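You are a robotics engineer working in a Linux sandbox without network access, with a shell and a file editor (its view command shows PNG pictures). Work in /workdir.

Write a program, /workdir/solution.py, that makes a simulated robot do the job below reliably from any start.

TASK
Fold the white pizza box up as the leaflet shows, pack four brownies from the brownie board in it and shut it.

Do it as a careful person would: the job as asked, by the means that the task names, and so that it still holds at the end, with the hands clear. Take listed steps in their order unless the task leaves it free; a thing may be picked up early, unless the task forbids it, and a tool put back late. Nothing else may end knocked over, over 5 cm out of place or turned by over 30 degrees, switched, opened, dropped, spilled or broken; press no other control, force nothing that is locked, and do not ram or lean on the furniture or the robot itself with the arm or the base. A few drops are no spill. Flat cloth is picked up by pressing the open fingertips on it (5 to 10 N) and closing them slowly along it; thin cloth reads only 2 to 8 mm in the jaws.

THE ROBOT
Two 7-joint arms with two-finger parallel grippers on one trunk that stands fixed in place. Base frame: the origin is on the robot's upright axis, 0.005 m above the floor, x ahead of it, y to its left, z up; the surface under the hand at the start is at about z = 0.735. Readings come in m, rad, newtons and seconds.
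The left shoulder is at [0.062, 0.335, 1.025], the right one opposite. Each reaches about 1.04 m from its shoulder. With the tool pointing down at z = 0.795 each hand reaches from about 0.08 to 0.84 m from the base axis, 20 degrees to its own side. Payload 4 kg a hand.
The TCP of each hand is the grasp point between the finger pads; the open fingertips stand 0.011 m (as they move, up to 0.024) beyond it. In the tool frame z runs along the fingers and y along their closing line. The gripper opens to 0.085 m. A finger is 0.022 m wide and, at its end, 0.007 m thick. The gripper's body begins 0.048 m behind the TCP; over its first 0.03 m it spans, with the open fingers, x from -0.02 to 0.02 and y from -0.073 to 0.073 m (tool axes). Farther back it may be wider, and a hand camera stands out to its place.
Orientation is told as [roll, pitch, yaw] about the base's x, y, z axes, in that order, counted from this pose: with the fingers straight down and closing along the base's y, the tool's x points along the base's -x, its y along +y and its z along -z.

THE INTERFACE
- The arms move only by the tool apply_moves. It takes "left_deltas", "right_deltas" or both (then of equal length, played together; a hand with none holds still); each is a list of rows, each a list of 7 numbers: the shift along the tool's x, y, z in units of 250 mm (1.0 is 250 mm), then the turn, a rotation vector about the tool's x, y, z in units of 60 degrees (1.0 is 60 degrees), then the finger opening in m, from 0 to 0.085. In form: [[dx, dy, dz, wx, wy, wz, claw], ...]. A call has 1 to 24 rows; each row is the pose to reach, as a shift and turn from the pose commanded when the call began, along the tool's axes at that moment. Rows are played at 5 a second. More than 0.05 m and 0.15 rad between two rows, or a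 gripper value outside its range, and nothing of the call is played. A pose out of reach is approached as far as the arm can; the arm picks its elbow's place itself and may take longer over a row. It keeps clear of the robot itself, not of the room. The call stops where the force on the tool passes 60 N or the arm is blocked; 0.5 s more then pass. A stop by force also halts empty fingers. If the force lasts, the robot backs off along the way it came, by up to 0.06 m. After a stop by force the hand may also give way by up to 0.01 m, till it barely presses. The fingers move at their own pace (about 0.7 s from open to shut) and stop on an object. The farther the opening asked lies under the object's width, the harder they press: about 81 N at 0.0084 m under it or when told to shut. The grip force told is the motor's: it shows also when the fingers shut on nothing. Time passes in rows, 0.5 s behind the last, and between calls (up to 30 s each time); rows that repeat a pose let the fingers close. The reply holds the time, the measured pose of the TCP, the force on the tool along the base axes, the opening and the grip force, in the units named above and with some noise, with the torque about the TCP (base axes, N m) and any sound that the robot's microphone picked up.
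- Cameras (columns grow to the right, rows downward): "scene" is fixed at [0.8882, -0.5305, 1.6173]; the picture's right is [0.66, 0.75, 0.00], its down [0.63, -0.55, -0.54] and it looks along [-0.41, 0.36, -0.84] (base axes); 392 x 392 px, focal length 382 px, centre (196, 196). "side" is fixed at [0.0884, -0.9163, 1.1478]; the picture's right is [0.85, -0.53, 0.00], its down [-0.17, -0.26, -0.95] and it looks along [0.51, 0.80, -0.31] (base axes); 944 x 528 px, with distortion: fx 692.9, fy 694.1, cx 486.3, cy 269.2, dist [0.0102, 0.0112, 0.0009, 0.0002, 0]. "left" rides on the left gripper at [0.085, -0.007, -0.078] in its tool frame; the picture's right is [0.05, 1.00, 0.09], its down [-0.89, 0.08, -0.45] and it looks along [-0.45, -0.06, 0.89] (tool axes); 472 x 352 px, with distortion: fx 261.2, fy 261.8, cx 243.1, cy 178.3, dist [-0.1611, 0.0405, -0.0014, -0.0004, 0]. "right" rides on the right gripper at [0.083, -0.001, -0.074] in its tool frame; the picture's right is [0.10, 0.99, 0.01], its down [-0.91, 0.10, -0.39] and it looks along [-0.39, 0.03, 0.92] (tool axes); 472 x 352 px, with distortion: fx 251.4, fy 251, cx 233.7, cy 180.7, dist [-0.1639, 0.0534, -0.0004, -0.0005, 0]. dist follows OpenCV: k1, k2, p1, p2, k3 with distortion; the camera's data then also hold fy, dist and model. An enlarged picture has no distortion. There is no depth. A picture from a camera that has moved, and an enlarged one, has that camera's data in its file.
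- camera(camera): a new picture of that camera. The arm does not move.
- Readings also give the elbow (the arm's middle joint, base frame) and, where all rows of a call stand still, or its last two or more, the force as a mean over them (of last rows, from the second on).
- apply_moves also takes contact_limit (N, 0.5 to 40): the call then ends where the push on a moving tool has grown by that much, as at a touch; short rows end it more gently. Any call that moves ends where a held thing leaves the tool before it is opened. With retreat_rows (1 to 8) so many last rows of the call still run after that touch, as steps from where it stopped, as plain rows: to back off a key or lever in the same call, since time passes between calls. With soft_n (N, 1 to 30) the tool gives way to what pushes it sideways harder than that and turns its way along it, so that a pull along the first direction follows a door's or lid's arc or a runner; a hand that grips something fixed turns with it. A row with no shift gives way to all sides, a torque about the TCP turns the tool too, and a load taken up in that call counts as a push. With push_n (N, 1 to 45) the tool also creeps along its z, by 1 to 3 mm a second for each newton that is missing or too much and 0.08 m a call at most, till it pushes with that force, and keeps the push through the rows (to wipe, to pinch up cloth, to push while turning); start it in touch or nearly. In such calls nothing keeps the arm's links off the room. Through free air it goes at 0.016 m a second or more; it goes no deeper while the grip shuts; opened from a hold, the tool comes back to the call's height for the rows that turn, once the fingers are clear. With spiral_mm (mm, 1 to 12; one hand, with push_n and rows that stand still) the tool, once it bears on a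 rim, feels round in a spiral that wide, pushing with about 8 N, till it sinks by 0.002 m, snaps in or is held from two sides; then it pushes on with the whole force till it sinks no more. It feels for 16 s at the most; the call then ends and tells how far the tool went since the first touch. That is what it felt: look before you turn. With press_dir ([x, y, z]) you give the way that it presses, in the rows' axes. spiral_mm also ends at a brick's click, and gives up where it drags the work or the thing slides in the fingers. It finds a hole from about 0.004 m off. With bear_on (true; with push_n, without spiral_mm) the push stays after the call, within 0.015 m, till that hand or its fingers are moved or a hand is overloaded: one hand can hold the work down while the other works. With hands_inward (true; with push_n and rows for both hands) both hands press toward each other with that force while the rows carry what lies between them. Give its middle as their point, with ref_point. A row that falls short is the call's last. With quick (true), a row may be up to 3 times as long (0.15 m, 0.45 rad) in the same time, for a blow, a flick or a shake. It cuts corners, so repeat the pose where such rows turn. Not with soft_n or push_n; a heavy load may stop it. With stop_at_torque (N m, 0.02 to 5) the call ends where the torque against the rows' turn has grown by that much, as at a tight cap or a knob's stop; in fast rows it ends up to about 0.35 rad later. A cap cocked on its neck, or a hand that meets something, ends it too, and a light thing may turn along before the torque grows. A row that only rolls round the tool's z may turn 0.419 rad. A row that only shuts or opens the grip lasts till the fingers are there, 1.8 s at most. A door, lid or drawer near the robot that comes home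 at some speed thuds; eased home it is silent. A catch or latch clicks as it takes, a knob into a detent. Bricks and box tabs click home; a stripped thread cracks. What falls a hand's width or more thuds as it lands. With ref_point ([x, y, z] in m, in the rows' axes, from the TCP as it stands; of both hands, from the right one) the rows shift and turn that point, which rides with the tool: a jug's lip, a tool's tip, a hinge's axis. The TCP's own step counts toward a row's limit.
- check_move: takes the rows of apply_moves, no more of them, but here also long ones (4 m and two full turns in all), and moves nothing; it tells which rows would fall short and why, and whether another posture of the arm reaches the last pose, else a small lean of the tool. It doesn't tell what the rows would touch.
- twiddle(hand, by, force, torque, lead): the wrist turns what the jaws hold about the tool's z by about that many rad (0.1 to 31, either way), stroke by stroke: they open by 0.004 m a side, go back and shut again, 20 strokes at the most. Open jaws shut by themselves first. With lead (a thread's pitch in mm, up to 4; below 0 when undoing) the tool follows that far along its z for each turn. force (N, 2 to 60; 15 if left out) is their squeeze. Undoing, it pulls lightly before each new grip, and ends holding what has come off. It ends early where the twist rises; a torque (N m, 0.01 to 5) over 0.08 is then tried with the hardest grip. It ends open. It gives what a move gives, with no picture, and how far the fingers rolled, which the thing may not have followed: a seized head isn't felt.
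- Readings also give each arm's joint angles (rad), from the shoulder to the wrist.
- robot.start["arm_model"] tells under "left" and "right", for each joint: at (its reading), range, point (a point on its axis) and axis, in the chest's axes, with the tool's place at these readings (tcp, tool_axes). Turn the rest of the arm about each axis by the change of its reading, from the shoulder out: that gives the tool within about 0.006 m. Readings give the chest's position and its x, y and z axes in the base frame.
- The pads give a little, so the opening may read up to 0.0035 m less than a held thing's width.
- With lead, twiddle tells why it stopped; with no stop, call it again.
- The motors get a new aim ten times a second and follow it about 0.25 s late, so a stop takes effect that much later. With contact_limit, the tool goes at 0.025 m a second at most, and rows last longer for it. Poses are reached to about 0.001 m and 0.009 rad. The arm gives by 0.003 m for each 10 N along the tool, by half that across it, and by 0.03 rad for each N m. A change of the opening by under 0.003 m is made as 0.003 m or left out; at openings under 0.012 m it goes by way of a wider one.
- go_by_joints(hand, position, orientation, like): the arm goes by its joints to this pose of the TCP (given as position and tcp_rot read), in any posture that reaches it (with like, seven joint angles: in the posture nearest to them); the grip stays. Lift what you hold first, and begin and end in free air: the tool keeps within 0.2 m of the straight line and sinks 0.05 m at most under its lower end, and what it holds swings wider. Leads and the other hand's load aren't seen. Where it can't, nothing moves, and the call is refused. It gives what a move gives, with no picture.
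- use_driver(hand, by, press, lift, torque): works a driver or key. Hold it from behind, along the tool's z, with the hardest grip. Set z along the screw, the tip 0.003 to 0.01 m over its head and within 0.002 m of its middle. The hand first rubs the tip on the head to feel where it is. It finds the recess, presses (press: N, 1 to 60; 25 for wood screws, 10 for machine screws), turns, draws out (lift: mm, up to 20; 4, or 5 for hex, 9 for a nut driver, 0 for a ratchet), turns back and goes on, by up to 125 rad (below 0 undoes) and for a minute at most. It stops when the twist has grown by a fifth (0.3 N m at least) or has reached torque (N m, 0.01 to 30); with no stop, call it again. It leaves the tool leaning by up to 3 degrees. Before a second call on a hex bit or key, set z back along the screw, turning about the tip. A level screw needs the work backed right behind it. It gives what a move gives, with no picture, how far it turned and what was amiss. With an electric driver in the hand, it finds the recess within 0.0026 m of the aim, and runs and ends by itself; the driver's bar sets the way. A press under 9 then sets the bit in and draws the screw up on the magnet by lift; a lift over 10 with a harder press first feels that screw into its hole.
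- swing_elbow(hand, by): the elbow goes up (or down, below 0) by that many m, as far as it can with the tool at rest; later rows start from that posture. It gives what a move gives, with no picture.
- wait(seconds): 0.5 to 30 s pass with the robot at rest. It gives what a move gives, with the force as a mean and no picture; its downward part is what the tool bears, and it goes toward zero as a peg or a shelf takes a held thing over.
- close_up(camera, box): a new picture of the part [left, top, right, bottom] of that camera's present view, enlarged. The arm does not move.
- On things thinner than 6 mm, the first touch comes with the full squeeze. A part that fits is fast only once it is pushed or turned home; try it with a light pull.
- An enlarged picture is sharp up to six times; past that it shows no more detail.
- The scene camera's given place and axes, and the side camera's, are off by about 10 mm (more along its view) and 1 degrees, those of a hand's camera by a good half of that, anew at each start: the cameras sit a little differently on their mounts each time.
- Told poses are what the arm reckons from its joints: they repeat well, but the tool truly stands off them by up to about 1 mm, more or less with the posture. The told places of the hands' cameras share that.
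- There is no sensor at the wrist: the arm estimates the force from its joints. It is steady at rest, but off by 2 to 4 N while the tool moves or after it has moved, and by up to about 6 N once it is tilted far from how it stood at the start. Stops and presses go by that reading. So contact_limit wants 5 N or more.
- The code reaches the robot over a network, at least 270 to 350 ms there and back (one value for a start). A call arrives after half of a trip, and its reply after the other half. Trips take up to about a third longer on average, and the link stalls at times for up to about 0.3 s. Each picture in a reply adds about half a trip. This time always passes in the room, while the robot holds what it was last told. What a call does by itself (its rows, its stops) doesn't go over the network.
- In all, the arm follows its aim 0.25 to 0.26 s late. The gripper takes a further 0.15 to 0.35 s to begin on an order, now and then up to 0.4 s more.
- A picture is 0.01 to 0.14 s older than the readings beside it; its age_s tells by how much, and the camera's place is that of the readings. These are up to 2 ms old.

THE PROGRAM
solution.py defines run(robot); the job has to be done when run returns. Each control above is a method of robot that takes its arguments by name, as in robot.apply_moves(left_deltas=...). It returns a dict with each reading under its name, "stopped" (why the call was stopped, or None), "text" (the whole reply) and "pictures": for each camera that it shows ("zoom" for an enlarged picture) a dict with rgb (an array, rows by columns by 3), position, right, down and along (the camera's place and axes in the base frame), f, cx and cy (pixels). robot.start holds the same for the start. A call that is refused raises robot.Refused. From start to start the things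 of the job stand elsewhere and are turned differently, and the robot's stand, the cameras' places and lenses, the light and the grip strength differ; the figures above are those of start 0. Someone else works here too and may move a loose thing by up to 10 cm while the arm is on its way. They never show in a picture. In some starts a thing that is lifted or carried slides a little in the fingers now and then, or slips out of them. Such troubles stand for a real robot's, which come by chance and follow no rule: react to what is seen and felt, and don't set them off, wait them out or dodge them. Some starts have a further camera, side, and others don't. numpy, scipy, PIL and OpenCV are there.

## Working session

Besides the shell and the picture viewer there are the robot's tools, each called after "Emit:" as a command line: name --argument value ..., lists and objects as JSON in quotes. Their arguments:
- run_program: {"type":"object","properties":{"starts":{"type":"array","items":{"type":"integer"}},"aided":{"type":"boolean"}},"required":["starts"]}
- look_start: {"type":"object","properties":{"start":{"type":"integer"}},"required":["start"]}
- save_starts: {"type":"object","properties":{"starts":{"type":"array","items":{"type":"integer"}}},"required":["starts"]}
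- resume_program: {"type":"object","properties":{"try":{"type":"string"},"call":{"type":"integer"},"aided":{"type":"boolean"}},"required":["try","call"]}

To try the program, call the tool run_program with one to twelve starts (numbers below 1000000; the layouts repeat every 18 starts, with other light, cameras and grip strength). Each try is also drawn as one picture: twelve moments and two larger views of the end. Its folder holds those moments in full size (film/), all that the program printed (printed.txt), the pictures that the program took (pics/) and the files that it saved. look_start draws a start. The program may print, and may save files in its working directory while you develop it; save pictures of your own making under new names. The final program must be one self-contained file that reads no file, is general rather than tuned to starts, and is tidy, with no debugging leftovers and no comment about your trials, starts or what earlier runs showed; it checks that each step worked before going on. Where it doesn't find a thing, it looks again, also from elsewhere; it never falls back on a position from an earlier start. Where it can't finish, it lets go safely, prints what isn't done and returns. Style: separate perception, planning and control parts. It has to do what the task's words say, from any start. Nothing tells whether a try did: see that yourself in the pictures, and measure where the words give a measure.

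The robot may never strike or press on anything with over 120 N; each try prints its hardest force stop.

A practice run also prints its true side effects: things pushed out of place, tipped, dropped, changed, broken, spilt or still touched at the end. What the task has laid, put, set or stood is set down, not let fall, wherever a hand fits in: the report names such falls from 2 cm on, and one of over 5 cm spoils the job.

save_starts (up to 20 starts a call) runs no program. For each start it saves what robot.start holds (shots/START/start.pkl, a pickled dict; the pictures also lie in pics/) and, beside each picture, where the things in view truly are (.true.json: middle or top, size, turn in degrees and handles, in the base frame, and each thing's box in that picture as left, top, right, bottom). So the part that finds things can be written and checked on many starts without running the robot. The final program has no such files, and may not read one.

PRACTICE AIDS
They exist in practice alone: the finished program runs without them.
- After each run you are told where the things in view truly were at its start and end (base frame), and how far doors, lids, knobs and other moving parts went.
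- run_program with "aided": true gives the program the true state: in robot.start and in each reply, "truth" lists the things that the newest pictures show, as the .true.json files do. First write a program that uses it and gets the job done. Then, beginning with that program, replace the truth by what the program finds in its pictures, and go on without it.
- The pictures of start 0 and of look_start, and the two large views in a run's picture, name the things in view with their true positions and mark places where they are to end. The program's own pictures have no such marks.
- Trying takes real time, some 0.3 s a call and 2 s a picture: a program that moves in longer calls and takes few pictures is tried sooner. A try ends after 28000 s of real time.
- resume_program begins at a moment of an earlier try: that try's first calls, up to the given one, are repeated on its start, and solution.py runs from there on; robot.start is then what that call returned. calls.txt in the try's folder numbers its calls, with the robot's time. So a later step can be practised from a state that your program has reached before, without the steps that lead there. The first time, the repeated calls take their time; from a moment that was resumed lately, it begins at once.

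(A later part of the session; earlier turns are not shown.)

```bash
cd /workdir; cat dev/src/3_control.py
```

```text
# -------------------------------------------------------------------------- control

ELBOW_UP = [0, 0.5, 0, 1.6, 0, 1, 0]


class Arms:
    """Moves the hands through poses in the base frame, and takes pictures."""

    def __init__(self, robot):
        self.robot, self.reply = robot, robot.start
        self.commanded = {hand: self.pose(hand) for hand in HANDS}
        self.wanted = dict(self.commanded)
        self.mounts = {name: np.zeros(6) for name in ("scene",) + HANDS}
        self.heard = ""

    def pose(self, hand):
        axes = Rotation.from_euler("xyz", self.reply[hand + "_tcp_rot"]).as_matrix() @ TOOL_DOWN
        opening = float(np.clip(self.reply[hand + "_width"] * 1000, 0, 85))
        return Pose(np.array(self.reply[hand + "_position"]) * 1000, axes, opening)

    def force(self, hand):
        return np.array(self.reply[hand + "_ft_force"])

    def grip_force(self, hand, readings):
        """The mean of several readings, since a light grip is hardly above their noise."""
        forces = [self.reply[hand + "_grip_force"]]
        while len(forces) < readings:
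            self.wait(0.5)
            forces.append(self.reply[hand + "_grip_force"])
        return np.mean(forces)

    def look(self, camera):
        picture = self.robot.camera(camera=camera)["pictures"][camera]
        return View(camera, picture, self.mounts[camera], {hand: self.pose(hand) for hand in HANDS})

    def wait(self, seconds):
        self.reply = self.robot.wait(seconds=seconds)

    def rows(self, hand, poses):
        start = self.commanded[hand]
        return [[*((pose.tcp - start.tcp) @ start.axes / 250),
                 *(Rotation.from_matrix(start.axes.T @ pose.axes).as_rotvec() / np.radians(60)),
                 float(pose.opening) / 1000] for pose in poses]

    def move(self, step=40, touch=None, **ways):
        """Leads the hands through their poses, `step` at most in a row.

        With `touch`, ends at a push of that many newtons and tells whether there was one.
        """
        paths = {hand: divided(self.commanded[hand], way, step) for hand, way in ways.items()}
        options = {"contact_limit": touch} if touch else {}
        for _ in range(max(map(len, paths.values())) + 8):
            for hand in HANDS:
                if hand not in paths and self.wanted[hand] is not self.commanded[hand]:
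                    paths[hand] = [self.wanted[hand]]
            paths = {hand: divided(self.commanded[hand], path, 45) for hand, path in paths.items()}
            count = max(map(len, paths.values()))
            paths = {hand: path + path[-1:] * (count - len(path)) for hand, path in paths.items()}
            played = self.send({hand: path[:24] for hand, path in paths.items()}, options)
            if self.reply["stopped"] and "left the tool" not in self.reply["text"]:
                self.wanted.update({hand: self.commanded[hand] for hand in (ways if touch else HANDS)})
                if touch:
                    return True
                raise Failure("an arm was stopped: %s" % self.reply["stopped"])
            if played >= count:
                return False
            paths = {hand: path[played:] for hand, path in paths.items()}
        raise Failure("an arm keeps stopping")

    def send(self, paths, options):
        """Plays one call, keeps track of the commanded poses and tells how many rows are behind."""
        self.reply = self.robot.apply_moves(
            **{hand + "_deltas": self.rows(hand, path) for hand, path in paths.items()}, **options)
        self.heard += self.reply.get("heard") or ""
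        stop = re.search(r"stopped in row (\d+)", self.reply["text"])
        shortfalls = re.findall(r"(left|right) hand out of reach.*?row (\d+)", self.reply["text"])
        played = min([len(path) for path in paths.values()] + [int(row) for _, row in shortfalls])
        for hand, path in paths.items():
            self.commanded[hand] = self.wanted[hand] = path[played - 1]
        if stop or self.reply["stopped"]:
            self.commanded = {hand: self.pose(hand).opened(self.wanted[hand].opening) for hand in HANDS}
            return (int(stop.group(1)) if stop else played) - 1
        for hand, _ in shortfalls:
            aim = self.wanted[hand]
            self.commanded[hand] = self.wanted[hand] = self.pose(hand).opened(aim.opening)
            if len(divided(self.commanded[hand], [aim], 15, 0.2)) > 1:
                raise Failure("the %s hand can't reach its place" % hand)
        return played + bool(shortfalls)

    def play(self, hand, strokes):
        for stroke in strokes:
            self.move(stroke.step, **{hand: stroke.poses})
            if stroke.dwell:
                self.wait(stroke.dwell)

    def close_gently(self, hand, opening):
        """Closes anew from wider and ends on a slight widening, after which the jaws don't squeeze on by themselves."""
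        pose = self.commanded[hand]
        self.move(**{hand: [pose.opened(min(opening + 16, 85))] * 4})
        self.move(**{hand: [pose.opened(opening - 1.3)] + [pose.opened(opening)] * 9})

    def travel(self, **goals):
        """Through free air, the wrists turning the way round that their joints allow."""
        self.move(**{hand: free_way(hand, self.commanded[hand], goal) for hand, goal in goals.items()})

    def rise(self, hand, level):
        """Eases any push, then goes straight up till the fingertips are at this level."""
        pose = self.commanded[hand]._replace(tcp=self.pose(hand).tcp)
        if pose.tips[2] < level - 3:
            self.move(25, **{hand: [pose, pose, pose.shifted(UP * (level - pose.tips[2]))]})

    def press(self, hand, pose, force):
        """Pushes straight down on what lies under the fingertips in this pose."""
        self.move(**{hand: [pose.shifted(6 * UP)]})
        unloaded = self.force(hand)
        missing = 0.6 * force * UP
        for _ in range(4):
            pose = pose.shifted(-arm_give(hand, pose) @ missing)
            self.move(5, **{hand: [pose]})
            missing = force * UP - (self.force(hand) - unloaded)
            if np.linalg.norm(missing) < 3.5:
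                break
        if missing[2] > 0.6 * force:
            raise Failure("the %s hand finds nothing to press on" % hand)

    def unwind(self, hand, goal):
        """Goes to a pose in free air with the elbow up and the wrist in the middle of its range."""
        try:
            self.reply = self.robot.go_by_joints(
                hand=hand, position=list(goal.tcp / 1000), like=ELBOW_UP,
                orientation=list(Rotation.from_matrix(goal.axes @ TOOL_DOWN).as_euler("xyz")))
        except self.robot.Refused:
            self.travel(**{hand: goal})
            return
        reached = self.pose(hand) if self.reply["stopped"] else goal
        self.commanded[hand] = self.wanted[hand] = reached.opened(self.wanted[hand].opening)
```

```bash
cd /workdir; cat dev/src/2b_folds.py; cat dev/src/2a_planning.py
```

```text
# The folds. A flap's frame lies on its crease, with x pointing outward along the flat flap.

def pressing_pose(box, x, y, camera, lean, toward):
    """Shut fingers, their lowest corner on the box's floor."""
    corner = 11 * abs(cosd(camera - toward)) + 7 * abs(sind(camera - toward))
    return box.hand(x, y, CARD + corner * sind(lean), camera, 0, lean, toward)


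def side_strokes(box, side, camera):
    """A pad lifts the side wall by its edge, then folds it far over, so that it springs back upright."""
    flap = box.sub(side * SIDE_X, 0, yaw=outward(side))
    bite, radius = SIDE - 10.5, 0.7 * SIDE

    def pad(x, z):
        return flap.hand(x, 0, z + 0.7, camera - outward(side), 60, 6, 0, pad=0)

    over = [pad(SIDE, 2), pad(0.75 * SIDE, 0.41 * SIDE), pad(0.5 * SIDE, 0.58 * SIDE)]
    over += [pad(radius * cosd(a) + 1.5 * sind(a), 1.5 + radius * sind(a) - 1.5 * cosd(a))
             for a in np.linspace(90, 155, 5)]
    return [Stroke([pad(SIDE + 8, 70), pad(SIDE + 8, 8)]),
            Stroke([pad(SIDE + 8, -3), pad(bite, -3), pad(bite, -3)], 5),
            Stroke([pad(bite * cosd(a), (bite + 2) * sind(a)) for a in np.linspace(6, 55, 9)], 6),
            Stroke([pad(SIDE + 6, 23), pad(SIDE + 6, 3)], 12),
            Stroke(over, 9, dwell=6),
            Stroke(over[-2:2:-1] + [pad(0.5 * SIDE, radius + 5), pad(0.5 * SIDE, 80)], 15)]


def ear_strokes(box, side, end):
    """Shut fingers fold an ear far in, from where it springs back square, or to lean on the front wall."""
    slope, far = 77, 170 if end > 0 else 140

    def behind(angle, up=16):
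        thick = 1.5 + 11 * abs(sind(angle)) + 7 * abs(cosd(angle))
        along, inward = 36 * cosd(angle) + thick * sind(angle), 36 * sind(angle) - thick * cosd(angle)
        return box.hand(side * (SIDE_X + up * cosd(slope) - inward * sind(slope)), end * (EAR_Y + along),
                        1.5 + up * sind(slope) + inward * cosd(slope) / 2, 90, 0, 12, outward(side))

    return [Stroke([behind(-20, 70), behind(-20)]),
            Stroke([behind(a) for a in np.linspace(0, 90, 7)], 10),
            Stroke([behind(a) for a in np.linspace(90, far, 7)] + [behind(far)] * 3, 10),
            Stroke([behind(a) for a in np.linspace(far, 90, 4)] + [behind(90, 80)], 15)]


def upright_strokes(box, side):
    """Pushes a side wall back upright after its ears were folded."""
    flap = box.sub(side * SIDE_X, 0, yaw=outward(side))

    def tips(x, z):
        return flap.hand(x, 0, z, 90 - outward(side))

    return [Stroke([tips(30, 85), tips(30, 30)]), Stroke([tips(7, 30), tips(7, 30), tips(25, 30)], 8),
            Stroke([tips(30, 90)])]


def behind_edge(wall, bend, overlap):
    """Where an upright finger ends that touches the inner wall from behind."""
    (edge_x, edge_z), (x, z) = (on_inner_wall(wall, bend, INNER_WALL - short) for short in (0, overlap))
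    return (x, z) if x > edge_x else (edge_x, edge_z - overlap)


def front_lift_strokes(box):
    """A pad lifts the front's free edge and breaks its creases, that of the inner wall the more."""
    flap, length = front_frame(box), WALL + INNER_WALL

    def pad(x, z, lean=7):
        return flap.hand(x, 0, z + 0.7, -90, 50, lean, 0, pad=0)

    def on_edge(wall, bend, bite, lean):
        x, z = behind_edge(wall, bend, 3.5)
        return pad(x - bite, z, lean)

    way = [(3, 4, 10, 7), (6, 11, 10, 7), (9, 22, 9, 7), (13, 36, 7, 2), (19, 52, 5, -4), (28, 70, 3, -10),
           (34, 82, 3, -12)]
    return [Stroke([pad(length + 8, 90), pad(length + 8, 8)]),
            Stroke([pad(length + 8, -3), pad(length - 10, -3), pad(length - 10, -3)], 5),
            Stroke([pad(length - 11, 15), pad(length - 10, 5), pad(length + 3, 4), pad(length + 3, -1),
                    pad(length - 10, -1)], 4),
            Stroke([on_edge(*stage) for stage in way], 8),
            Stroke([pad(35, 75, -5), pad(80, 75, 0), pad(80, 110, 0)], 20)]


def front_roll_strokes(box, start=(12, 36)):
    """Stands the front up from these angles; then one pad backs it and the other rolls its inner wall over the ears."""
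    def inner_pad(x, z, opening=0, lean=0):
        return front_frame(box).hand(x, 0, z, -90, opening, lean, 0, pad=180)

    def shut_behind(wall, bend, gap=-2, overlap=7.5):
        x, z = behind_edge(wall, bend, overlap)
        return inner_pad(x + 7 + gap, z)

    def astride(inner, outer):
        span = np.subtract(outer, inner)
        return inner_pad(*inner, np.linalg.norm(span), -heading(span))

    ready = shut_behind(*start, 16, 12)
    way = [(start[0] + share * (79 - start[0]), bend) for share, bend in ((0.25, 58), (0.45, 74), (0.7, 83), (1, 89))]
    strokes = [Stroke([ready.shifted(55 * UP)] * 4 + [ready], 20),
               Stroke([shut_behind(*start, -4, 12)] + [shut_behind(*angles) for angles in way], 7),
               Stroke([inner_pad(-25, 53, opening) for opening in [*range(4, 49, 4), 48]]),
               Stroke([astride((-25, 52), (21, 38))], 7),
               Stroke([astride((-25, 52), (11, 38))] * 3 + [astride((-34, 51), (2, 37))], 4),
               Stroke([astride((-34, 42), (3, 35))], 4)]
    # An open fingertip curls if it is dragged, so it keeps to one spot of the card till that is steep.
    for angle, radius in ((15, 27.5), (30, 28), (45, 29), (56, 30), (63, 33), (63, 37)):
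        x, z = -6.5 - radius * cosd(angle) - 1.5 * sind(angle), 42 - radius * sind(angle)
        strokes.append(Stroke([astride((x, z), (4, min(z, 33)))] * 2, 5))
    # Leaning outward lifts the tabs over the floor.
    return strokes + [Stroke([inner_pad(2 - opening, 8, opening, lean)] * 3, 5)
                      for opening, lean in ((25, 0), (22, 1), (18, 3), (14, 5), (10, 7), (6, 0))]


def front_pinch_strokes(box):
    """Takes the standing front between the fingers again."""
    def astride(z, opening):
        return front_frame(box).hand(-3, 0, z, -90, opening)

    return [Stroke([astride(80, 50), astride(8, 50)], 15), Stroke([astride(8, 6)] * 3)]


def front_rock_strokes(box, height):
    """Pulls a little and rocks the squeezing fingers, which walks tabs on that stick on the floor."""
    return [Stroke([front_frame(box).hand(-3, 0, height + 4, -90, 4, lean, 0)] * 2, 5) for lean in (0, 6, 12, 0)]


def front_slot_strokes(box, height):
    """Leaning in, the squeezing pads shear the tabs into their slots; the inner one draws them on as it lets go."""
    flap = front_frame(box)

    def inner_pad(x, z, opening=18, lean=12):
        return flap.hand(x, 0, z, -90, opening, lean, 180, pad=180)

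    return [Stroke([flap.hand(lean / 5 - 3, 0, height - lean / 4, -90, 4, lean, 180) for lean in (4, 8, 12, 12)]),
            Stroke([inner_pad(-1, height - 3)] * 3 + [inner_pad(-1, height - 9)] * 3 + [inner_pad(-11, height - 6)], 2),
            Stroke([inner_pad(-16, 12, 26, 0)] * 3 + [inner_pad(-16, 76, 26, 0)])]


def front_click_strokes(box):
    """Shut fingers press ever harder on the top of the front."""
    def tips(z):
        return front_frame(box).hand(-7, 0, z, -90)

    return [Stroke([tips(70)] * 4 + [tips(52)]), *(Stroke([tips(z)], 4) for z in range(44, 20, -4))]


def lid_lift_strokes(box, lid=Lid(0, 0, 0, {})):
    """A pad lifts the lid by its edge from how it lies till it stands, and the fingers take hold of it."""
    flap, length = box.sub(0, END_Y, yaw=90), LID + FLAP
    bite = length - 7 - np.clip(0.8 * (lid.flap - 10), 0, 38)

    def pad(x, z, lean=7):
        return flap.hand(x, 0, z + 0.8, -90, 44, lean, 0, pad=0)

    def on_lid(wall, slope, along=bite):
        wall = max(wall, lid.wall)
        return WALL * cosd(wall) + along * cosd(slope), WALL * sind(wall) + along * sind(slope) - 1

    x, z = on_lid(0, lid.slope)
    beyond, below = on_lid(0, lid.slope, length)[0] + 8 + lid.slope / 4, max(z - 9, -3)
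    way = [(2, 5), (4, 12), (5, 22), (4, 35), (2, 50), (2, 62), (3, 75), (6, 90, bite - 3)]
    standing = lid_frame(box, max(8, lid.wall), 90)
    return [Stroke([pad(beyond, below + 93), pad(beyond, below + 11)]),
            Stroke([pad(beyond, below), pad(x, below), pad(x, below)], 5),
            *(Stroke([pad(*on_lid(*stage))], 10 + stage[1] / 10) for stage in way if stage[1] > lid.slope),
            Stroke([pad(*on_lid(8, 90, 132), 4), pad(*on_lid(8, 89, 125), 0)], 20),
            Stroke([standing.hand(0, 1.5 - gap / 2, 125, 0, gap) for gap in (30, 20, 10)]
                   + [standing.hand(0, 0, 125, 0, 1)] * 4)]


def back_wall_strokes(box):
    """Pulls the held lid forward till the back wall stands, and lets both spring back."""
    def holding(wall, slope, opening=1, up=125):
        return lid_frame(box, wall, slope).hand(0, 0, up, 0, opening)

    return [Stroke([holding(25, 90), holding(45, 90), holding(60, 93)], 10),
            Stroke([holding(75, 97), holding(92, 100)], 10),
            Stroke([holding(70, 88), holding(50, 80)] + [holding(50, 80, 40)] * 4, 20),
            Stroke([holding(45, 70, 40), holding(45, 70, 40, 200)], 20)]


LID_AT_REST = (38.5, 72)


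def wing_pinch(box, side, angle, opening, up=105):
    wing = lid_frame(box, *LID_AT_REST).sub(side * WING_X, 0, yaw=-side * angle)
    return wing.hand(side * 28, 0, up, 0, opening, 15, outward(side))


def wing_grasp_strokes(box, side):
    return [Stroke([box.hand(side * 112, 160, 215, 0, 50)] + [wing_pinch(box, side, 0, 50, up) for up in (138, 105)]),
            Stroke([wing_pinch(box, side, 0, 1)] * 2)]


def wing_turn_strokes(box, side):
    """Turns the held wing in as far as the fingers fit, and lets it go."""
    def turning(start, end, count):
        return [wing_pinch(box, side, angle, 1) for angle in np.linspace(start, end, count)]

    return [Stroke(turning(0, 60, 9)), Stroke(turning(60, 125, 9)),
            Stroke(turning(125, 60, 5) + [wing_pinch(box, side, 60, 25)] * 2 + [wing_pinch(box, side, 60, 25, 200)])]


def across_wing(box, side, out, front, up=116, back=1.5, opening=None, lean=25, away=0):
    """One pad behind the lid near a wing's crease, the other by `out` and `front` from it, on the wing."""
    span = np.array([out / cosd(lean), front])
    width = np.linalg.norm(span)
    axes = turn("y", side * lean) @ turn("z", side * np.degrees(np.arctan2(*span)))
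    pivot = lid_frame(box, LID_AT_REST[0] + 8, 90).sub(side * (WING_X - 20 + away), back, up, axes=axes)
    return pivot.hand(side * 11, -width / 2, 0, 0, width if opening is None else opening)


def wing_flatten_strokes(box, side):
    """Squeezes a wing flat against the lid, from where it springs back square."""
    def across(*place, **more):
        return across_wing(box, side, *place, **more)

    def folding(start, end, count):
        return [across(20 + 26 * cosd(a) + 1.5 * sind(a), 1.5 + 26 * sind(a) - 1.5 * cosd(a))
                for a in np.linspace(start, end, count)]

    return [Stroke([across(50, 35, up, 58, lean=0, away=55) for up in (170, 116)]
                   + [across(50, 35, 116, 58), across(50, 35), across(46, 24), across(46, 24)]),
            Stroke(folding(55, 100, 7)), Stroke(folding(100, 140, 6)),
            Stroke([across(0, 14), across(0, 8), across(0, 7, opening=3)])]


def wing_release_strokes(box, side):
    return [Stroke([across_wing(box, side, 0, 7, opening=50), across_wing(box, side, 15, 60, back=45),
                    across_wing(box, side, 15, 60, 190, 60, lean=0, away=10)])]


def flap_pinch(box, share, angle, opening, up=12):
    """On the lid's flap, with the lid laid back by a share of the way that keeps the hand upright."""
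    wall, slope = np.array(LID_AT_REST) * (1 - share) + np.array([28, 50]) * share
    return lid_frame(box, wall, slope).sub(-40, 0, LID, axes=turn("x", angle)).hand(0, 0, up, 0, opening)


def flap_grasp_strokes(box):
    return [Stroke([flap_pinch(box, 0, 0, 50, 60), flap_pinch(box, 0, 0, 50)]), Stroke([flap_pinch(box, 0, 0, 1)] * 2)]


def flap_turn_strokes(box):
    """Creases the flap only so far that its spring later holds the lid shut."""
    return [Stroke([flap_pinch(box, t, 100 * t, 1) for t in np.linspace(0, 1, 11)]),
            Stroke([flap_pinch(box, t, 50 + 50 * t, 1) for t in np.linspace(1, 0, 6)]),
            Stroke([flap_pinch(box, 0, 50, 30)] * 2 + [flap_pinch(box, 0, 50, 30, 60)])]


BERTHS = [(-35, 37), (35, 37), (-35, -23), (35, -23)]
GRIP_HEIGHT, CARRYING_HEIGHT = 4.0, 47.0


def brownie_pose(place, height, opening):
    """The fingers astride a brownie's place, closing along its x."""
    return place.hand(0, 2, GRIP_HEIGHT + height, 90, opening, 8, -90)


def carrying_way(start, box, berth):
    """Low over the table to above the berth, and higher only where the brownie passes over the rim."""
    goal = brownie_pose(box.sub(*berth), CARRYING_HEIGHT, start.opening)
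    poses = divided(start, free_way("right", start, goal), 15)
    beyond = [(np.abs(box.local(pose.tips)[:2]) - (SIDE_X, END_Y)).max() for pose in poses]
    return [pose.shifted(UP * np.clip((80 - gap) / 4, 0, 7)) for pose, gap in zip(poses, beyond)] + [goal]


def laying_strokes(box, berth, opening):
    place = box.sub(*berth, CARD)
    return [Stroke([brownie_pose(place, height, opening) for height in (CARRYING_HEIGHT - CARD, 12)], 20),
            Stroke([brownie_pose(place, 0.5, opening)], 5)]


def shutting_turns(box):
    """Strokes of both hands in turn. The left lays the lid over; one right finger tucks its flap in, the other follows on top."""
    def front(y, z, lean=45):
        return box.hand(0, y - 7 * cosd(lean), z - 7 * sind(lean), 0, 0, lean, -90)

    def back(y, z):
        return box.hand(0, y + 7, z, 0)

    def outer_pad(y, z, lean=30):
        return box.hand(0, y, z, 0, 45, lean, -90, pad=-90)

    def on_flap(slope, bend, lean=30):
        angle = slope + bend
        return outer_pad(END_Y + LID * cosd(slope) + 20 * cosd(angle) + 1.5 * sind(angle),
                         1.5 + WALL + LID * sind(slope) + 20 * sind(angle) - 1.5 * cosd(angle), lean)

    return [("left", Stroke([back(250, 220), back(230, 58)])),
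            ("right", Stroke([front(-100, 90), front(-100, 32), front(-79, 32)])),
            *(("left", Stroke([back(*spot)], 10)) for spot in ((130, 58), (100, 58), (80, 60), (62, 60), (48, 57))),
            ("right", Stroke([front(-125, 40), front(-125, 135, 30), outer_pad(-115, 150), on_flap(143, 50)])),
            ("right", Stroke([on_flap(150, 50), on_flap(159, 50)], 10)),
            ("left", Stroke([back(55, 75), back(100, 60), back(100, 30), back(79, 30)], 20)),
            ("right", Stroke([on_flap(159, bend) for bend in (70, 85, 100, 112)], 5)),
            ("right", Stroke([on_flap(164, 112, 25), on_flap(169, 108, 20)], 5)),
            ("right", Stroke([outer_pad(y, 50, lean) for y, lean in ((-62, 17), (-62, 14), (-63, 11), (-65, 8), (-67, 5))])),
            ("right", Stroke([outer_pad(-70, 50, 0), outer_pad(-70, 49, -4), outer_pad(-70, 48, -8)], 3)),
            ("left", Stroke([back(103, 35)])),
            # The wrist turns over as it leans, and turns back only by the same way.
            ("right", Stroke([outer_pad(-70, 110, 0), front(-100, 130)]))]

# ------------------------------------------------------------------------- planning

Stroke = namedtuple("Stroke", "poses step dwell", defaults=(40, 0))
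SHOULDER = {"left": np.array([60.0, 335.0, 1025.0]), "right": np.array([60.0, -335.0, 1025.0])}
UPPER_ARM, FOREARM, WRIST = 421.0, 314.0, 310.0


def divided(start, poses, step, most_turn=0.14):
    """The way through the poses, cut into rows."""
    rows = []
    for pose in poses:
        rotation = Rotation.from_matrix(start.axes.T @ pose.axes).as_rotvec()
        shift = pose.tcp - start.tcp
        count = int(np.ceil(max(np.linalg.norm(shift) / step, np.linalg.norm(rotation) / most_turn, 0.5) - 1e-6))
        rows += [Pose(start.tcp + shift * k / count,
                      start.axes @ Rotation.from_rotvec(rotation * k / count).as_matrix(), pose.opening)
                 for k in range(1, count)] + [pose]
        start = pose
    return rows


def lean_and_roll(hand, pose):
    """The hand's lean as a rotation vector, and its camera's heading, counted round from the arm's."""
    axis = np.cross(UP, -pose.axes[:, 2])
    lean = axis / max(np.linalg.norm(axis), 1e-9) * np.arccos(np.clip(-pose.axes[2, 2], -1, 1))
    camera = heading(Rotation.from_rotvec(-lean).apply(pose.axes[:, 0]))
    arm = heading(pose.tcp - WRIST * pose.axes[:, 2] - SHOULDER[hand])
    return lean, arm + wrap(camera - arm)


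def free_way(hand, start, goal):
    """Poses on the straight line to the goal, on which the camera never faces its shoulder."""
    (lean0, roll0), (lean1, roll1) = lean_and_roll(hand, start), lean_and_roll(hand, goal)
    count = int(abs(roll1 - roll0) // 60) + 1
    return [Pose(start.tcp + (goal.tcp - start.tcp) * t,
                 Rotation.from_rotvec(lean0 + (lean1 - lean0) * t).as_matrix()
                 @ turn("z", roll0 + (roll1 - roll0) * t + 180) @ TOOL_DOWN, goal.opening)
            for t in np.arange(1, count) / count] + [goal]


def elbows(hand, wrists):
    """Where the elbow stands for these wrist places, if it is as high as it can be."""
    line = wrists - SHOULDER[hand]
    length = np.linalg.norm(line, axis=-1, keepdims=True)
    way = line / length
    along = np.clip((length ** 2 + UPPER_ARM ** 2 - FOREARM ** 2) / (2 * length), -UPPER_ARM, UPPER_ARM)
    across = UP - way * way[..., 2:]
    across /= np.linalg.norm(across, axis=-1, keepdims=True)
    return SHOULDER[hand] + along * way + np.sqrt(UPPER_ARM ** 2 - along ** 2) * across


def reach_margin(hand, poses, shifts=np.zeros(3)):
    """How much reach is left at the worst of the poses, for each shift of them; a degree counts 2 mm."""
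    fingers, camera = (np.array([pose.axes[:, k] for pose in poses]) for k in (2, 0))
    wrists = np.array([pose.tcp for pose in poses]) - WRIST * fingers + np.asarray(shifts)[..., None, :]
    length = np.linalg.norm(wrists - SHOULDER[hand], axis=-1)
    forearm = wrists - elbows(hand, wrists)
    forearm /= np.linalg.norm(forearm, axis=-1, keepdims=True)
    bend = np.degrees(np.arccos(np.clip((forearm * fingers).sum(axis=-1), -1, 1)))
    roll = np.degrees(np.arctan2((forearm * np.cross(fingers, camera)).sum(axis=-1), (forearm * camera).sum(axis=-1)))
    roll_left = 172 - np.abs(roll) + 3 * np.maximum(25 - bend, 0)
    return np.min([733 - length, length - 250, 3 * (116 - bend), 2 * roll_left], axis=(0, -1))


def arm_give(hand, pose):
    """How the arm yields to a force, in mm for each newton: pushed up, it also swings outward."""
    line = pose.tips - SHOULDER[hand]
    reach, axes = np.linalg.norm(line[:2]), turn("z", heading(line))
    swing = np.clip((reach - 190) / 1200, 0.06, 0.27)
    return axes @ np.array([[0.6, 0, swing], [0, 0.6, 0], [swing, 0, 0.14 + reach / 1170]]) @ axes.T


def arm_spheres(hand, pose):
    wrist = pose.tcp - WRIST * pose.axes[:, 2]
    elbow = elbows(hand, wrist)
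    links = np.vstack([np.linspace(SHOULDER[hand], elbow, 8), np.linspace(elbow, wrist, 7)])
    middles, radii = pose.spheres()
    return np.vstack([middles, links]), np.concatenate([radii, np.full(len(links), 52)])


def arm_gaps(hand, poses, other_poses):
    """The room between one arm in all these poses and the other arm in each of its own."""
    middles, radii = (np.concatenate(part) for part in zip(*(arm_spheres(hand, pose) for pose in poses)))
    others = [arm_spheres(OTHER[hand], pose) for pose in other_poses]
    return [(cdist(middles, other) - radii[:, None] - other_radii).min() + 30 for other, other_radii in others]


def poses_of(strokes):
    return [pose for stroke in strokes for pose in stroke.poses]


def survey_poses(hand, shift):
    side, y = (1, 300) if hand == "left" else (-1, -200)
    room = Frame(shift)
    return [room.hand(560, y, 1150, 0, 85, 45, 180), room.hand(480, y, 1060, 0, 85, 10, 180),
            room.hand(460, y, 1060, side * 85, 85)]


def rest_pose(hand):
    return Frame().hand(480, 400 if hand == "left" else -250, 1020, -60 if hand == "left" else 60, 85)


def lookout_poses(spot, height):
    """Both hands over a spot, their cameras facing each other."""
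    middle = Frame((np.clip(spot[0], 420, 640), np.clip(spot[1], 40, 250), spot[2]), -90)
    return {hand: middle.hand(side * 125, 0, height, outward(-side), 85, 15, outward(side))
            for hand, side in zip(HANDS, BOTH)}


def overhead_pose(spot):
    """The right hand's camera looks straight down on this spot."""
    return Frame(spot, -15).hand(0, -40, 235, 90, 85, 22, -90)


def hover_pose(hand, spot, height, swing=0.0, lean=0.0):
    """Over a spot or as near as the arm gets at ease, the camera swung out of the arm's line."""
    line = (spot - SHOULDER[hand]) * (1, 1, 0)
    length = np.linalg.norm(line)
    x, y, _ = SHOULDER[hand] + line * np.clip(length, 400 + 330 * sind(lean), 620 + 330 * sind(lean)) / length
    return Frame((x, y, spot[2]), heading(line) + swing).hand(0, 0, height, 0, 85, lean, 180)
```

```bash
cd /workdir; cat dev/dbg.py dev/run_a.py dev/resume.py dev/lg.py dev/build.sh; cat /tmp/sh; echo ----; cat /tmp/head2
```

```text
import pickle,sys,traceback
np.set_printoptions(suppress=True,precision=1,linewidth=200)
def things(r):
    t=r.get('truth') or []
    return t['things'] if isinstance(t,dict) else t
SEEN={}; SHOTS=[]; JOB=[None]; TRUE={}; NCALL=[0]
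def log(*a):
    with open('log.txt','a') as f: print(*a,file=f)
def ang(r):
    o=[]
    for t in things(r):
        k=''.join(w[0] for w in t['name'][16:].split()).upper()
        if 'now' in t and abs(t['now']-SEEN.get(k,0))>=2.5: o.append(k+'=%d'%t['now']); SEEN[k]=t['now']
        if t['name']=='white pizza box': TRUE['box']=Frame(np.array(t['centre'])*1000-[0,0,1.5],t['yaw']); TRUE['tilt']=t['tilt']
    return ' '.join(sorted(o))
def err():
    j=JOB[0]
    if j.box is None or 'box' not in TRUE: return ''
    return 'e(%.1f %.1f %.1f %.1f)'%(*j.box.local(TRUE['box'].origin),wrap(TRUE['box'].yaw-j.box.yaw))+(' tilt%d'%TRUE['tilt'] if TRUE['tilt']>1 else '')
def _look(self,camera):
    r=self.robot.camera(camera=camera); picture=r['pictures'][camera]
    hands={h:self.pose(h) for h in HANDS}
    f=sys._getframe(1); names=[]
    while f and len(names)<8: names.append(f.f_code.co_name); f=f.f_back
    pickle.dump(dict(name=camera,picture=picture,hands={h:tuple(p) for h,p in hands.items()},truth=things(r),mount=self.mounts[camera].copy(),time=self.reply['time'],who=names,marks=list(JOB[0].marks),box=getattr(JOB[0],'box',None) and (JOB[0].box.origin,JOB[0].box.yaw)),open('v%03d.pkl'%len(SHOTS),'wb'))
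    SHOTS.append(1); self.reply=dict(self.reply,truth=r.get('truth'))
    return View(camera,picture,self.mounts[camera],hands)
Arms.look=_look
class Counted:
    def __init__(s,r): s.r=r; s.start=r.start; s.Refused=r.Refused
    def __getattr__(s,n):
        def call(**k):
            NCALL[0]+=1; r=getattr(s.r,n)(**k)
            notes=[l[:170] for l in r['text'].split('\n') if any(w in l for w in('stopped in','out of reach','leant'))]
            if notes or r.get('heard'): log('  ! c%d'%NCALL[0],*notes,r.get('heard') or '')
            return r
        return call
def traced(cls,name,extra=lambda s,*a,**k:''):
    f=getattr(cls,name)
    def g(s,*a,**k):
        try: return f(s,*a,**k)
        finally:
            A=JOB[0].arms; x=ang(A.reply)
            try: log('c%d t%d v%d %s'%(NCALL[0],A.reply['time'],len(SHOTS),name),extra(s,*a,**k),err(),x)
            except Exception as e: log('c%d'%NCALL[0],name,'?',e)
    setattr(cls,name,g)
def ints(v): return ','.join('%d'%round(x) for x in v)
place=lambda s,*a,**k:ints([*s.box.origin,s.box.yaw])
BR=[]
def brownies():
    b=[t for t in things(JOB[0].arms.reply) if t['name']=='brownie']
    return b
def berr(k):
    b=brownies()
    if not b: return '?'
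    t=min(b,key=lambda t:np.linalg.norm(np.array(t['centre'])*1000-k.place.origin))
    return '(%s y%d s%.1f/%d t%d)'%(ints(k.place.local(np.array(t['centre'])*1000)),wrap(t['yaw']-k.place.yaw,90),k.size,t['size'][0]*1000,t.get('tilt',0))
traced(Job,'survey',place); traced(Job,'slide_to_station',place)
traced(Job,'locate',lambda s,*a,**k:'%.2f'%s.agreement)
traced(Job,'begin',lambda s,w:ints(s.arms.force(OTHER[w.hand]))+' gl%.2f'%s.glance)
for n in ('fold_ears_of','see_front','front_stands','is_shut'): traced(Job,n,lambda s,*a:np.round(s.note,2).tolist())
traced(Job,'close_in',lambda s,*a:berr(s.note[0])+berr(s.note[1]))
traced(Job,'see_lid',lambda s,*a:ints([*s.note[:3],*s.note[3].values()]))
traced(Job,'take',lambda s,p,z:'sq%.1f '%(z-s.arms.pose('right').opening)+berr(Block(p,z)))
_gf=Arms.grip_force
def gf(s,h,n): s.gf=_gf(s,h,n); return s.gf
Arms.grip_force=gf
traced(Arms,'grip_force',lambda s,h,n:'%.1f'%s.gf+berr(Block(Frame(s.pose(h).tips-4*UP,heading(s.pose(h).axes[:,0])-90),s.pose(h).opening)))
traced(Arms,'play',lambda s,h,*a:'%s w%.1f g%d'%(h[0],s.pose(h).opening,s.reply[h+'_grip_force'])+(' z%d '%JOB[0].box.local(s.pose(h).tips)[2]+tab(JOB[0]) if sys._getframe(2).f_code.co_name in('seat_tabs','roll_front','pinch_front') else ''))
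_print=print
def print(*a,**k):
    _print(*a,**k)
    if 'file' not in k: log('PRINT c%d'%NCALL[0],*a)
def front(j,hand='right'):
    A=j.arms; d={}
    for t in things(A.reply):
        k=''.join(w[0] for w in t['name'][16:].split()).upper()
        if 'now' in t: d[k]=t['now']
    ang(A.reply); f=front_frame(j.box); p=A.pose(hand)
    e=[f.local(p.tips+s*p.axes[:,1]*p.opening/2) for s in BOTH]; e.sort(key=lambda v:v[0])
    return 'c%d in(%.0f %.0f) out(%.0f %.0f) F(%s) g%d FW%s WT%s IW%s E%s %s'%(NCALL[0],e[0][0],e[0][2],e[1][0],e[1][2],ints((A.force(hand)@f.axes)[::2]),A.reply[hand+'_grip_force'],*[round(d.get(k,-99)) for k in ('FW','WT','IW','RFE')],err())
def each(j,strokes):
    for s in strokes:
        j.arms.move(s.step,right=s.poses); _print(front(j))
def true_angles(j,look='scene'):
    d={}
    for t in things(j.arms.robot.r.camera(camera=look) if look else j.arms.reply):
        k=''.join(w[0] for w in t['name'][16:].split()).upper()
        if 'now' in t: d[k]=round(t['now'])
    return d
def lidstate(j,keys=('BW','L','LF','LLW','RLW'),look=None):
    d=true_angles(j,look); A=j.arms; ang(A.reply)
    return ' '.join('%s%s'%(k,d.get(k,'?')) for k in keys)+' w%.1f F(%s) '%(A.pose('left').opening,ints(A.force('left')@j.box.axes))+err()
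def tab(j):
    A=j.arms; d={}
    for t in things(A.reply):
        k=''.join(w[0] for w in t['name'][16:].split()).upper()
        if 'now' in t: d[k]=t['now']
    a=np.cumsum([d.get(k,-99) for k in ('FW','WT','IW')]); L=np.array([43,6.5,43.9])
    f=front_frame(j.box)
    return '%.1f/%.1f/%.1f tab(%.2f %.2f) w%.1f F(%s) %s'%(*[d.get(k,-99) for k in ('FW','WT','IW')],L@cosd(a),1.5+L@sind(a),A.pose('right').opening,ints((A.force('right')@f.axes)[::2]),A.reply.get('heard') or '')
def rows(j,poses,step=3):
    for p in poses:
        j.arms.move(step,right=[p]*2); _print(tab(j))

_init=Job.__init__
def init(s,r): _init(s,r); JOB[0]=s
Job.__init__=init
_run=run
def run(robot):
    try: _run(Counted(robot))
    except Exception as e:
        print('CRASH',e); log(traceback.format_exc()[-900:])
    log('END',' '.join('%s=%d'%kv for kv in sorted(SEEN.items())))
# usage: resume.py RUN:VIEW:CALL[,RUN:VIEW:CALL] 'statements' [more pairs]   (box = fit of views VIEW-2, VIEW-1)
import sys,base64,zlib,subprocess
__name__='x'
exec(open('/workdir/dev/t_br.py').read())
L=lambda a:np.asarray(a).tolist()
states=[];codes=[]
for specs,code in zip(sys.argv[1::2],sys.argv[2::2]):
  for spec in specs.split(','):
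    run,k,call=spec.split(':'); run=run.replace('_','_start'); k=int(k)
    cache='/tmp/st_%s_%d.pkl'%(run,k)
    if os.path.exists(cache): st=pickle.load(open(cache,'rb'))
    else:
        fs,t=rebuild(run)
        vs=[load(f) for f in fs[k-2:k]]
        d=pickle.load(open(fs[k],'rb')) if k<len(fs) else None
        keys=vs[0].d.get('marks')
        allm={**FLAT_PARTS,**TRAY_PARTS}
        box=Frame(*d['box']) if d and not any('slide' in w for w in d['who']) else fit_shape(vs,edges(*[allm[x] for x in keys]),Frame(*vs[0].d['box']),(12,6,3))[0]
        st=dict(mounts={v.name:L(v.mount) for v in vs},box=(L(box.origin),float(box.yaw)),keys=keys,h=float(t.chart.height),edges=[(L(e.origin),float(e.yaw)) for e in t.edges],
            board=(L(t.board.place.origin),float(t.board.place.yaw),float(t.board.size)),stand=base64.b64encode(zlib.compress(np.packbits(t.to_stand==0).tobytes())).decode())
        pickle.dump(st,open(cache,'wb'))
    st['time']=[float(l.split()[1]) for l in open('runs/%s/calls.txt'%run) if l.split()[0]==call][0]; st['code']=len(codes); st['name']=spec
    states.append(st)
  codes.append('def code%d(j,A):\n'%len(codes)+'\n'.join('    '+l for l in code.split('\n'))+'\n')
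open('/tmp/resume_part.py','w').write('''
import base64,zlib
STS=%r
def restored(robot,ST):
    j=JOB[0]=Job(Counted(robot))
    for n,m in ST['mounts'].items(): j.arms.mounts[n][:]=m
    j.box=Frame(*ST['box']); allm={**FLAT_PARTS,**TRAY_PARTS}; j.marks={k:allm[k] for k in ST['keys']}
    if 'lid' not in j.marks: j.headroom['left']=225
    t=j.table=Table.__new__(Table); t.chart=Chart((100, -700), (1100, 800),ST['h'],5.0); t.edges=[Frame(*e) for e in ST['edges']]
    t.board=Block(Frame(*ST['board'][:2]),ST['board'][2]); sh=t.chart.points.shape[:2]
    m=np.unpackbits(np.frombuffer(zlib.decompress(base64.b64decode(ST['stand'])),np.uint8))[:sh[0]*sh[1]].reshape(sh)
    t.to_stand=5*ndimage.distance_transform_edt(m==0)
    return j
%s
def run(robot):
    ST=min(STS,key=lambda s:abs(s['time']-robot.start['time']))
    j=restored(robot,ST); log(ST['name'])
    try: globals()['code%%d'%%ST['code']](j,j.arms)
    except Exception as e:
        print('FAILED',e); log(traceback.format_exc()[-600:])
    log('END',' '.join('%%s=%%d'%%kv for kv in sorted(SEEN.items())))
'''%(states,''.join(codes)))
subprocess.run(['dev/build.sh','dev/dbg.py','/tmp/resume_part.py'])
print([(s['name'],s['time']) for s in states])
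import sys,re
# lg.py run_start from to [pattern]
L=open('/workdir/runs/%s/log.txt'%sys.argv[1].replace('_','_start')).read().split('\n')
a,b=int(sys.argv[2]),int(sys.argv[3]); pat=sys.argv[4] if len(sys.argv)>4 else ''
c=0;o=[];last=None
for l in L:
    m=re.search(r'\bc(\d+)',l); c=int(m.group(1)) if m else c
    if a<=c<=b and re.search(pat,l):
        l=re.sub(r' t\d+ v',' v',l,count=1); m=re.search(r'e\((\S+) (\S+) \S+ (\S+)\)',l)
        if m:
            e='e(%d %d %d)'%tuple(round(float(x)) for x in m.groups()); l=l.replace(m.group(0),e if e!=last else ''); last=e
        l=l.replace('the held thing left the tool; the commanded pose is now the measured one','left').replace(', approached as far as the arm can','').replace(' (1 is at the shoulder)','').replace('Trying again: ','').replace(', ',',')
        o.append(re.sub(' +',' ',l.strip())[:170])
print(' | '.join(o))
#!/bin/bash
cd /workdir; cat $(ls dev/src/*.py | LC_ALL=C sort) "$@" > solution.py; python3 -m py_compile solution.py; rm -rf __pycache__
A.look('right')
turns = shutting_turns(j.box)
j.approach(**{hand: stroke.poses[0] for hand, stroke in turns[:2]})
def show(k):
    s=lidstate(j,('BW','L','LF')); p=A.pose('right'); f=TRUE['box']
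    e=sorted([f.local(p.tips+s*p.axes[:,1]*p.opening/2) for s in BOTH],key=lambda v:v[1])
    _print(k,s,'R',ints(A.force('right')@j.box.axes),ints(e[0][1:]),ints(e[1][1:]))
for k,(hand, stroke) in enumerate(turns):
    A.play(hand, [stroke])
    if k>9: show(k)
A.move(left=[j.box.hand(0, 110, 35, 0)])
j.locate(); _print(lidstate(j),j.is_shut()); A.wait(30); _print(lidstate(j))
----
A.move(right=[A.pose('right').shifted(160*UP).opened(85)])
A.look('right')
B=[t for t in brownies() if t['centre'][1]<0.02]
def near(p): return min(brownies(),key=lambda t:np.linalg.norm(np.array(t['centre'])*1000-p))
def trial(t,diag,q,z=4,lean=8,y=2,step=10):
    t=near(np.array(t['centre'])*1000); z0=t['centre'][2]*1000
    size=t['size'][0]*1000*(1.414 if diag else 1); wide=min(85,size+15)
    pl=Frame([*np.array(t['centre'][:2])*1000,t['foot_top_z'][0]*1000],wrap(t['yaw']+45*diag,90))
    P=lambda h,w,pl=pl:pl.hand(0,y,z+h,90,w,lean,-90)
    A.travel(right=P(45,wide)); A.move(12,right=[P(0,wide)]+[P(0,size+8)]*4); c=NCALL[0]
    w=size-q; A.move(right=[P(0,w)]); A.move(right=[P(0,w)]*9); e='!'*(NCALL[0]-c-2); f=A.reply['right_grip_force']
    d=lambda:near(pl.origin)['centre'][2]*1000-z0-18
    A.move(step,right=[P(18,w)]); a=d()
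    A.move(20,right=[P(18,w,pl.sub(0,k,yaw=k)) for k in (10,-10,10,-10,10,0) if a>-15]+[P(18,w)]*15); b=d(); u=near(pl.origin)
    A.move(5,right=[P(-b if b>-15 else 18,w)]); A.move(right=[A.commanded['right'].opened(wide)]*4+[P(45,wide)])
    return '%.0f,%.0f/%.1f%s'%(a,b,f,e)+(' t%d'%u['tilt'] if u['tilt']>2 else '')
```

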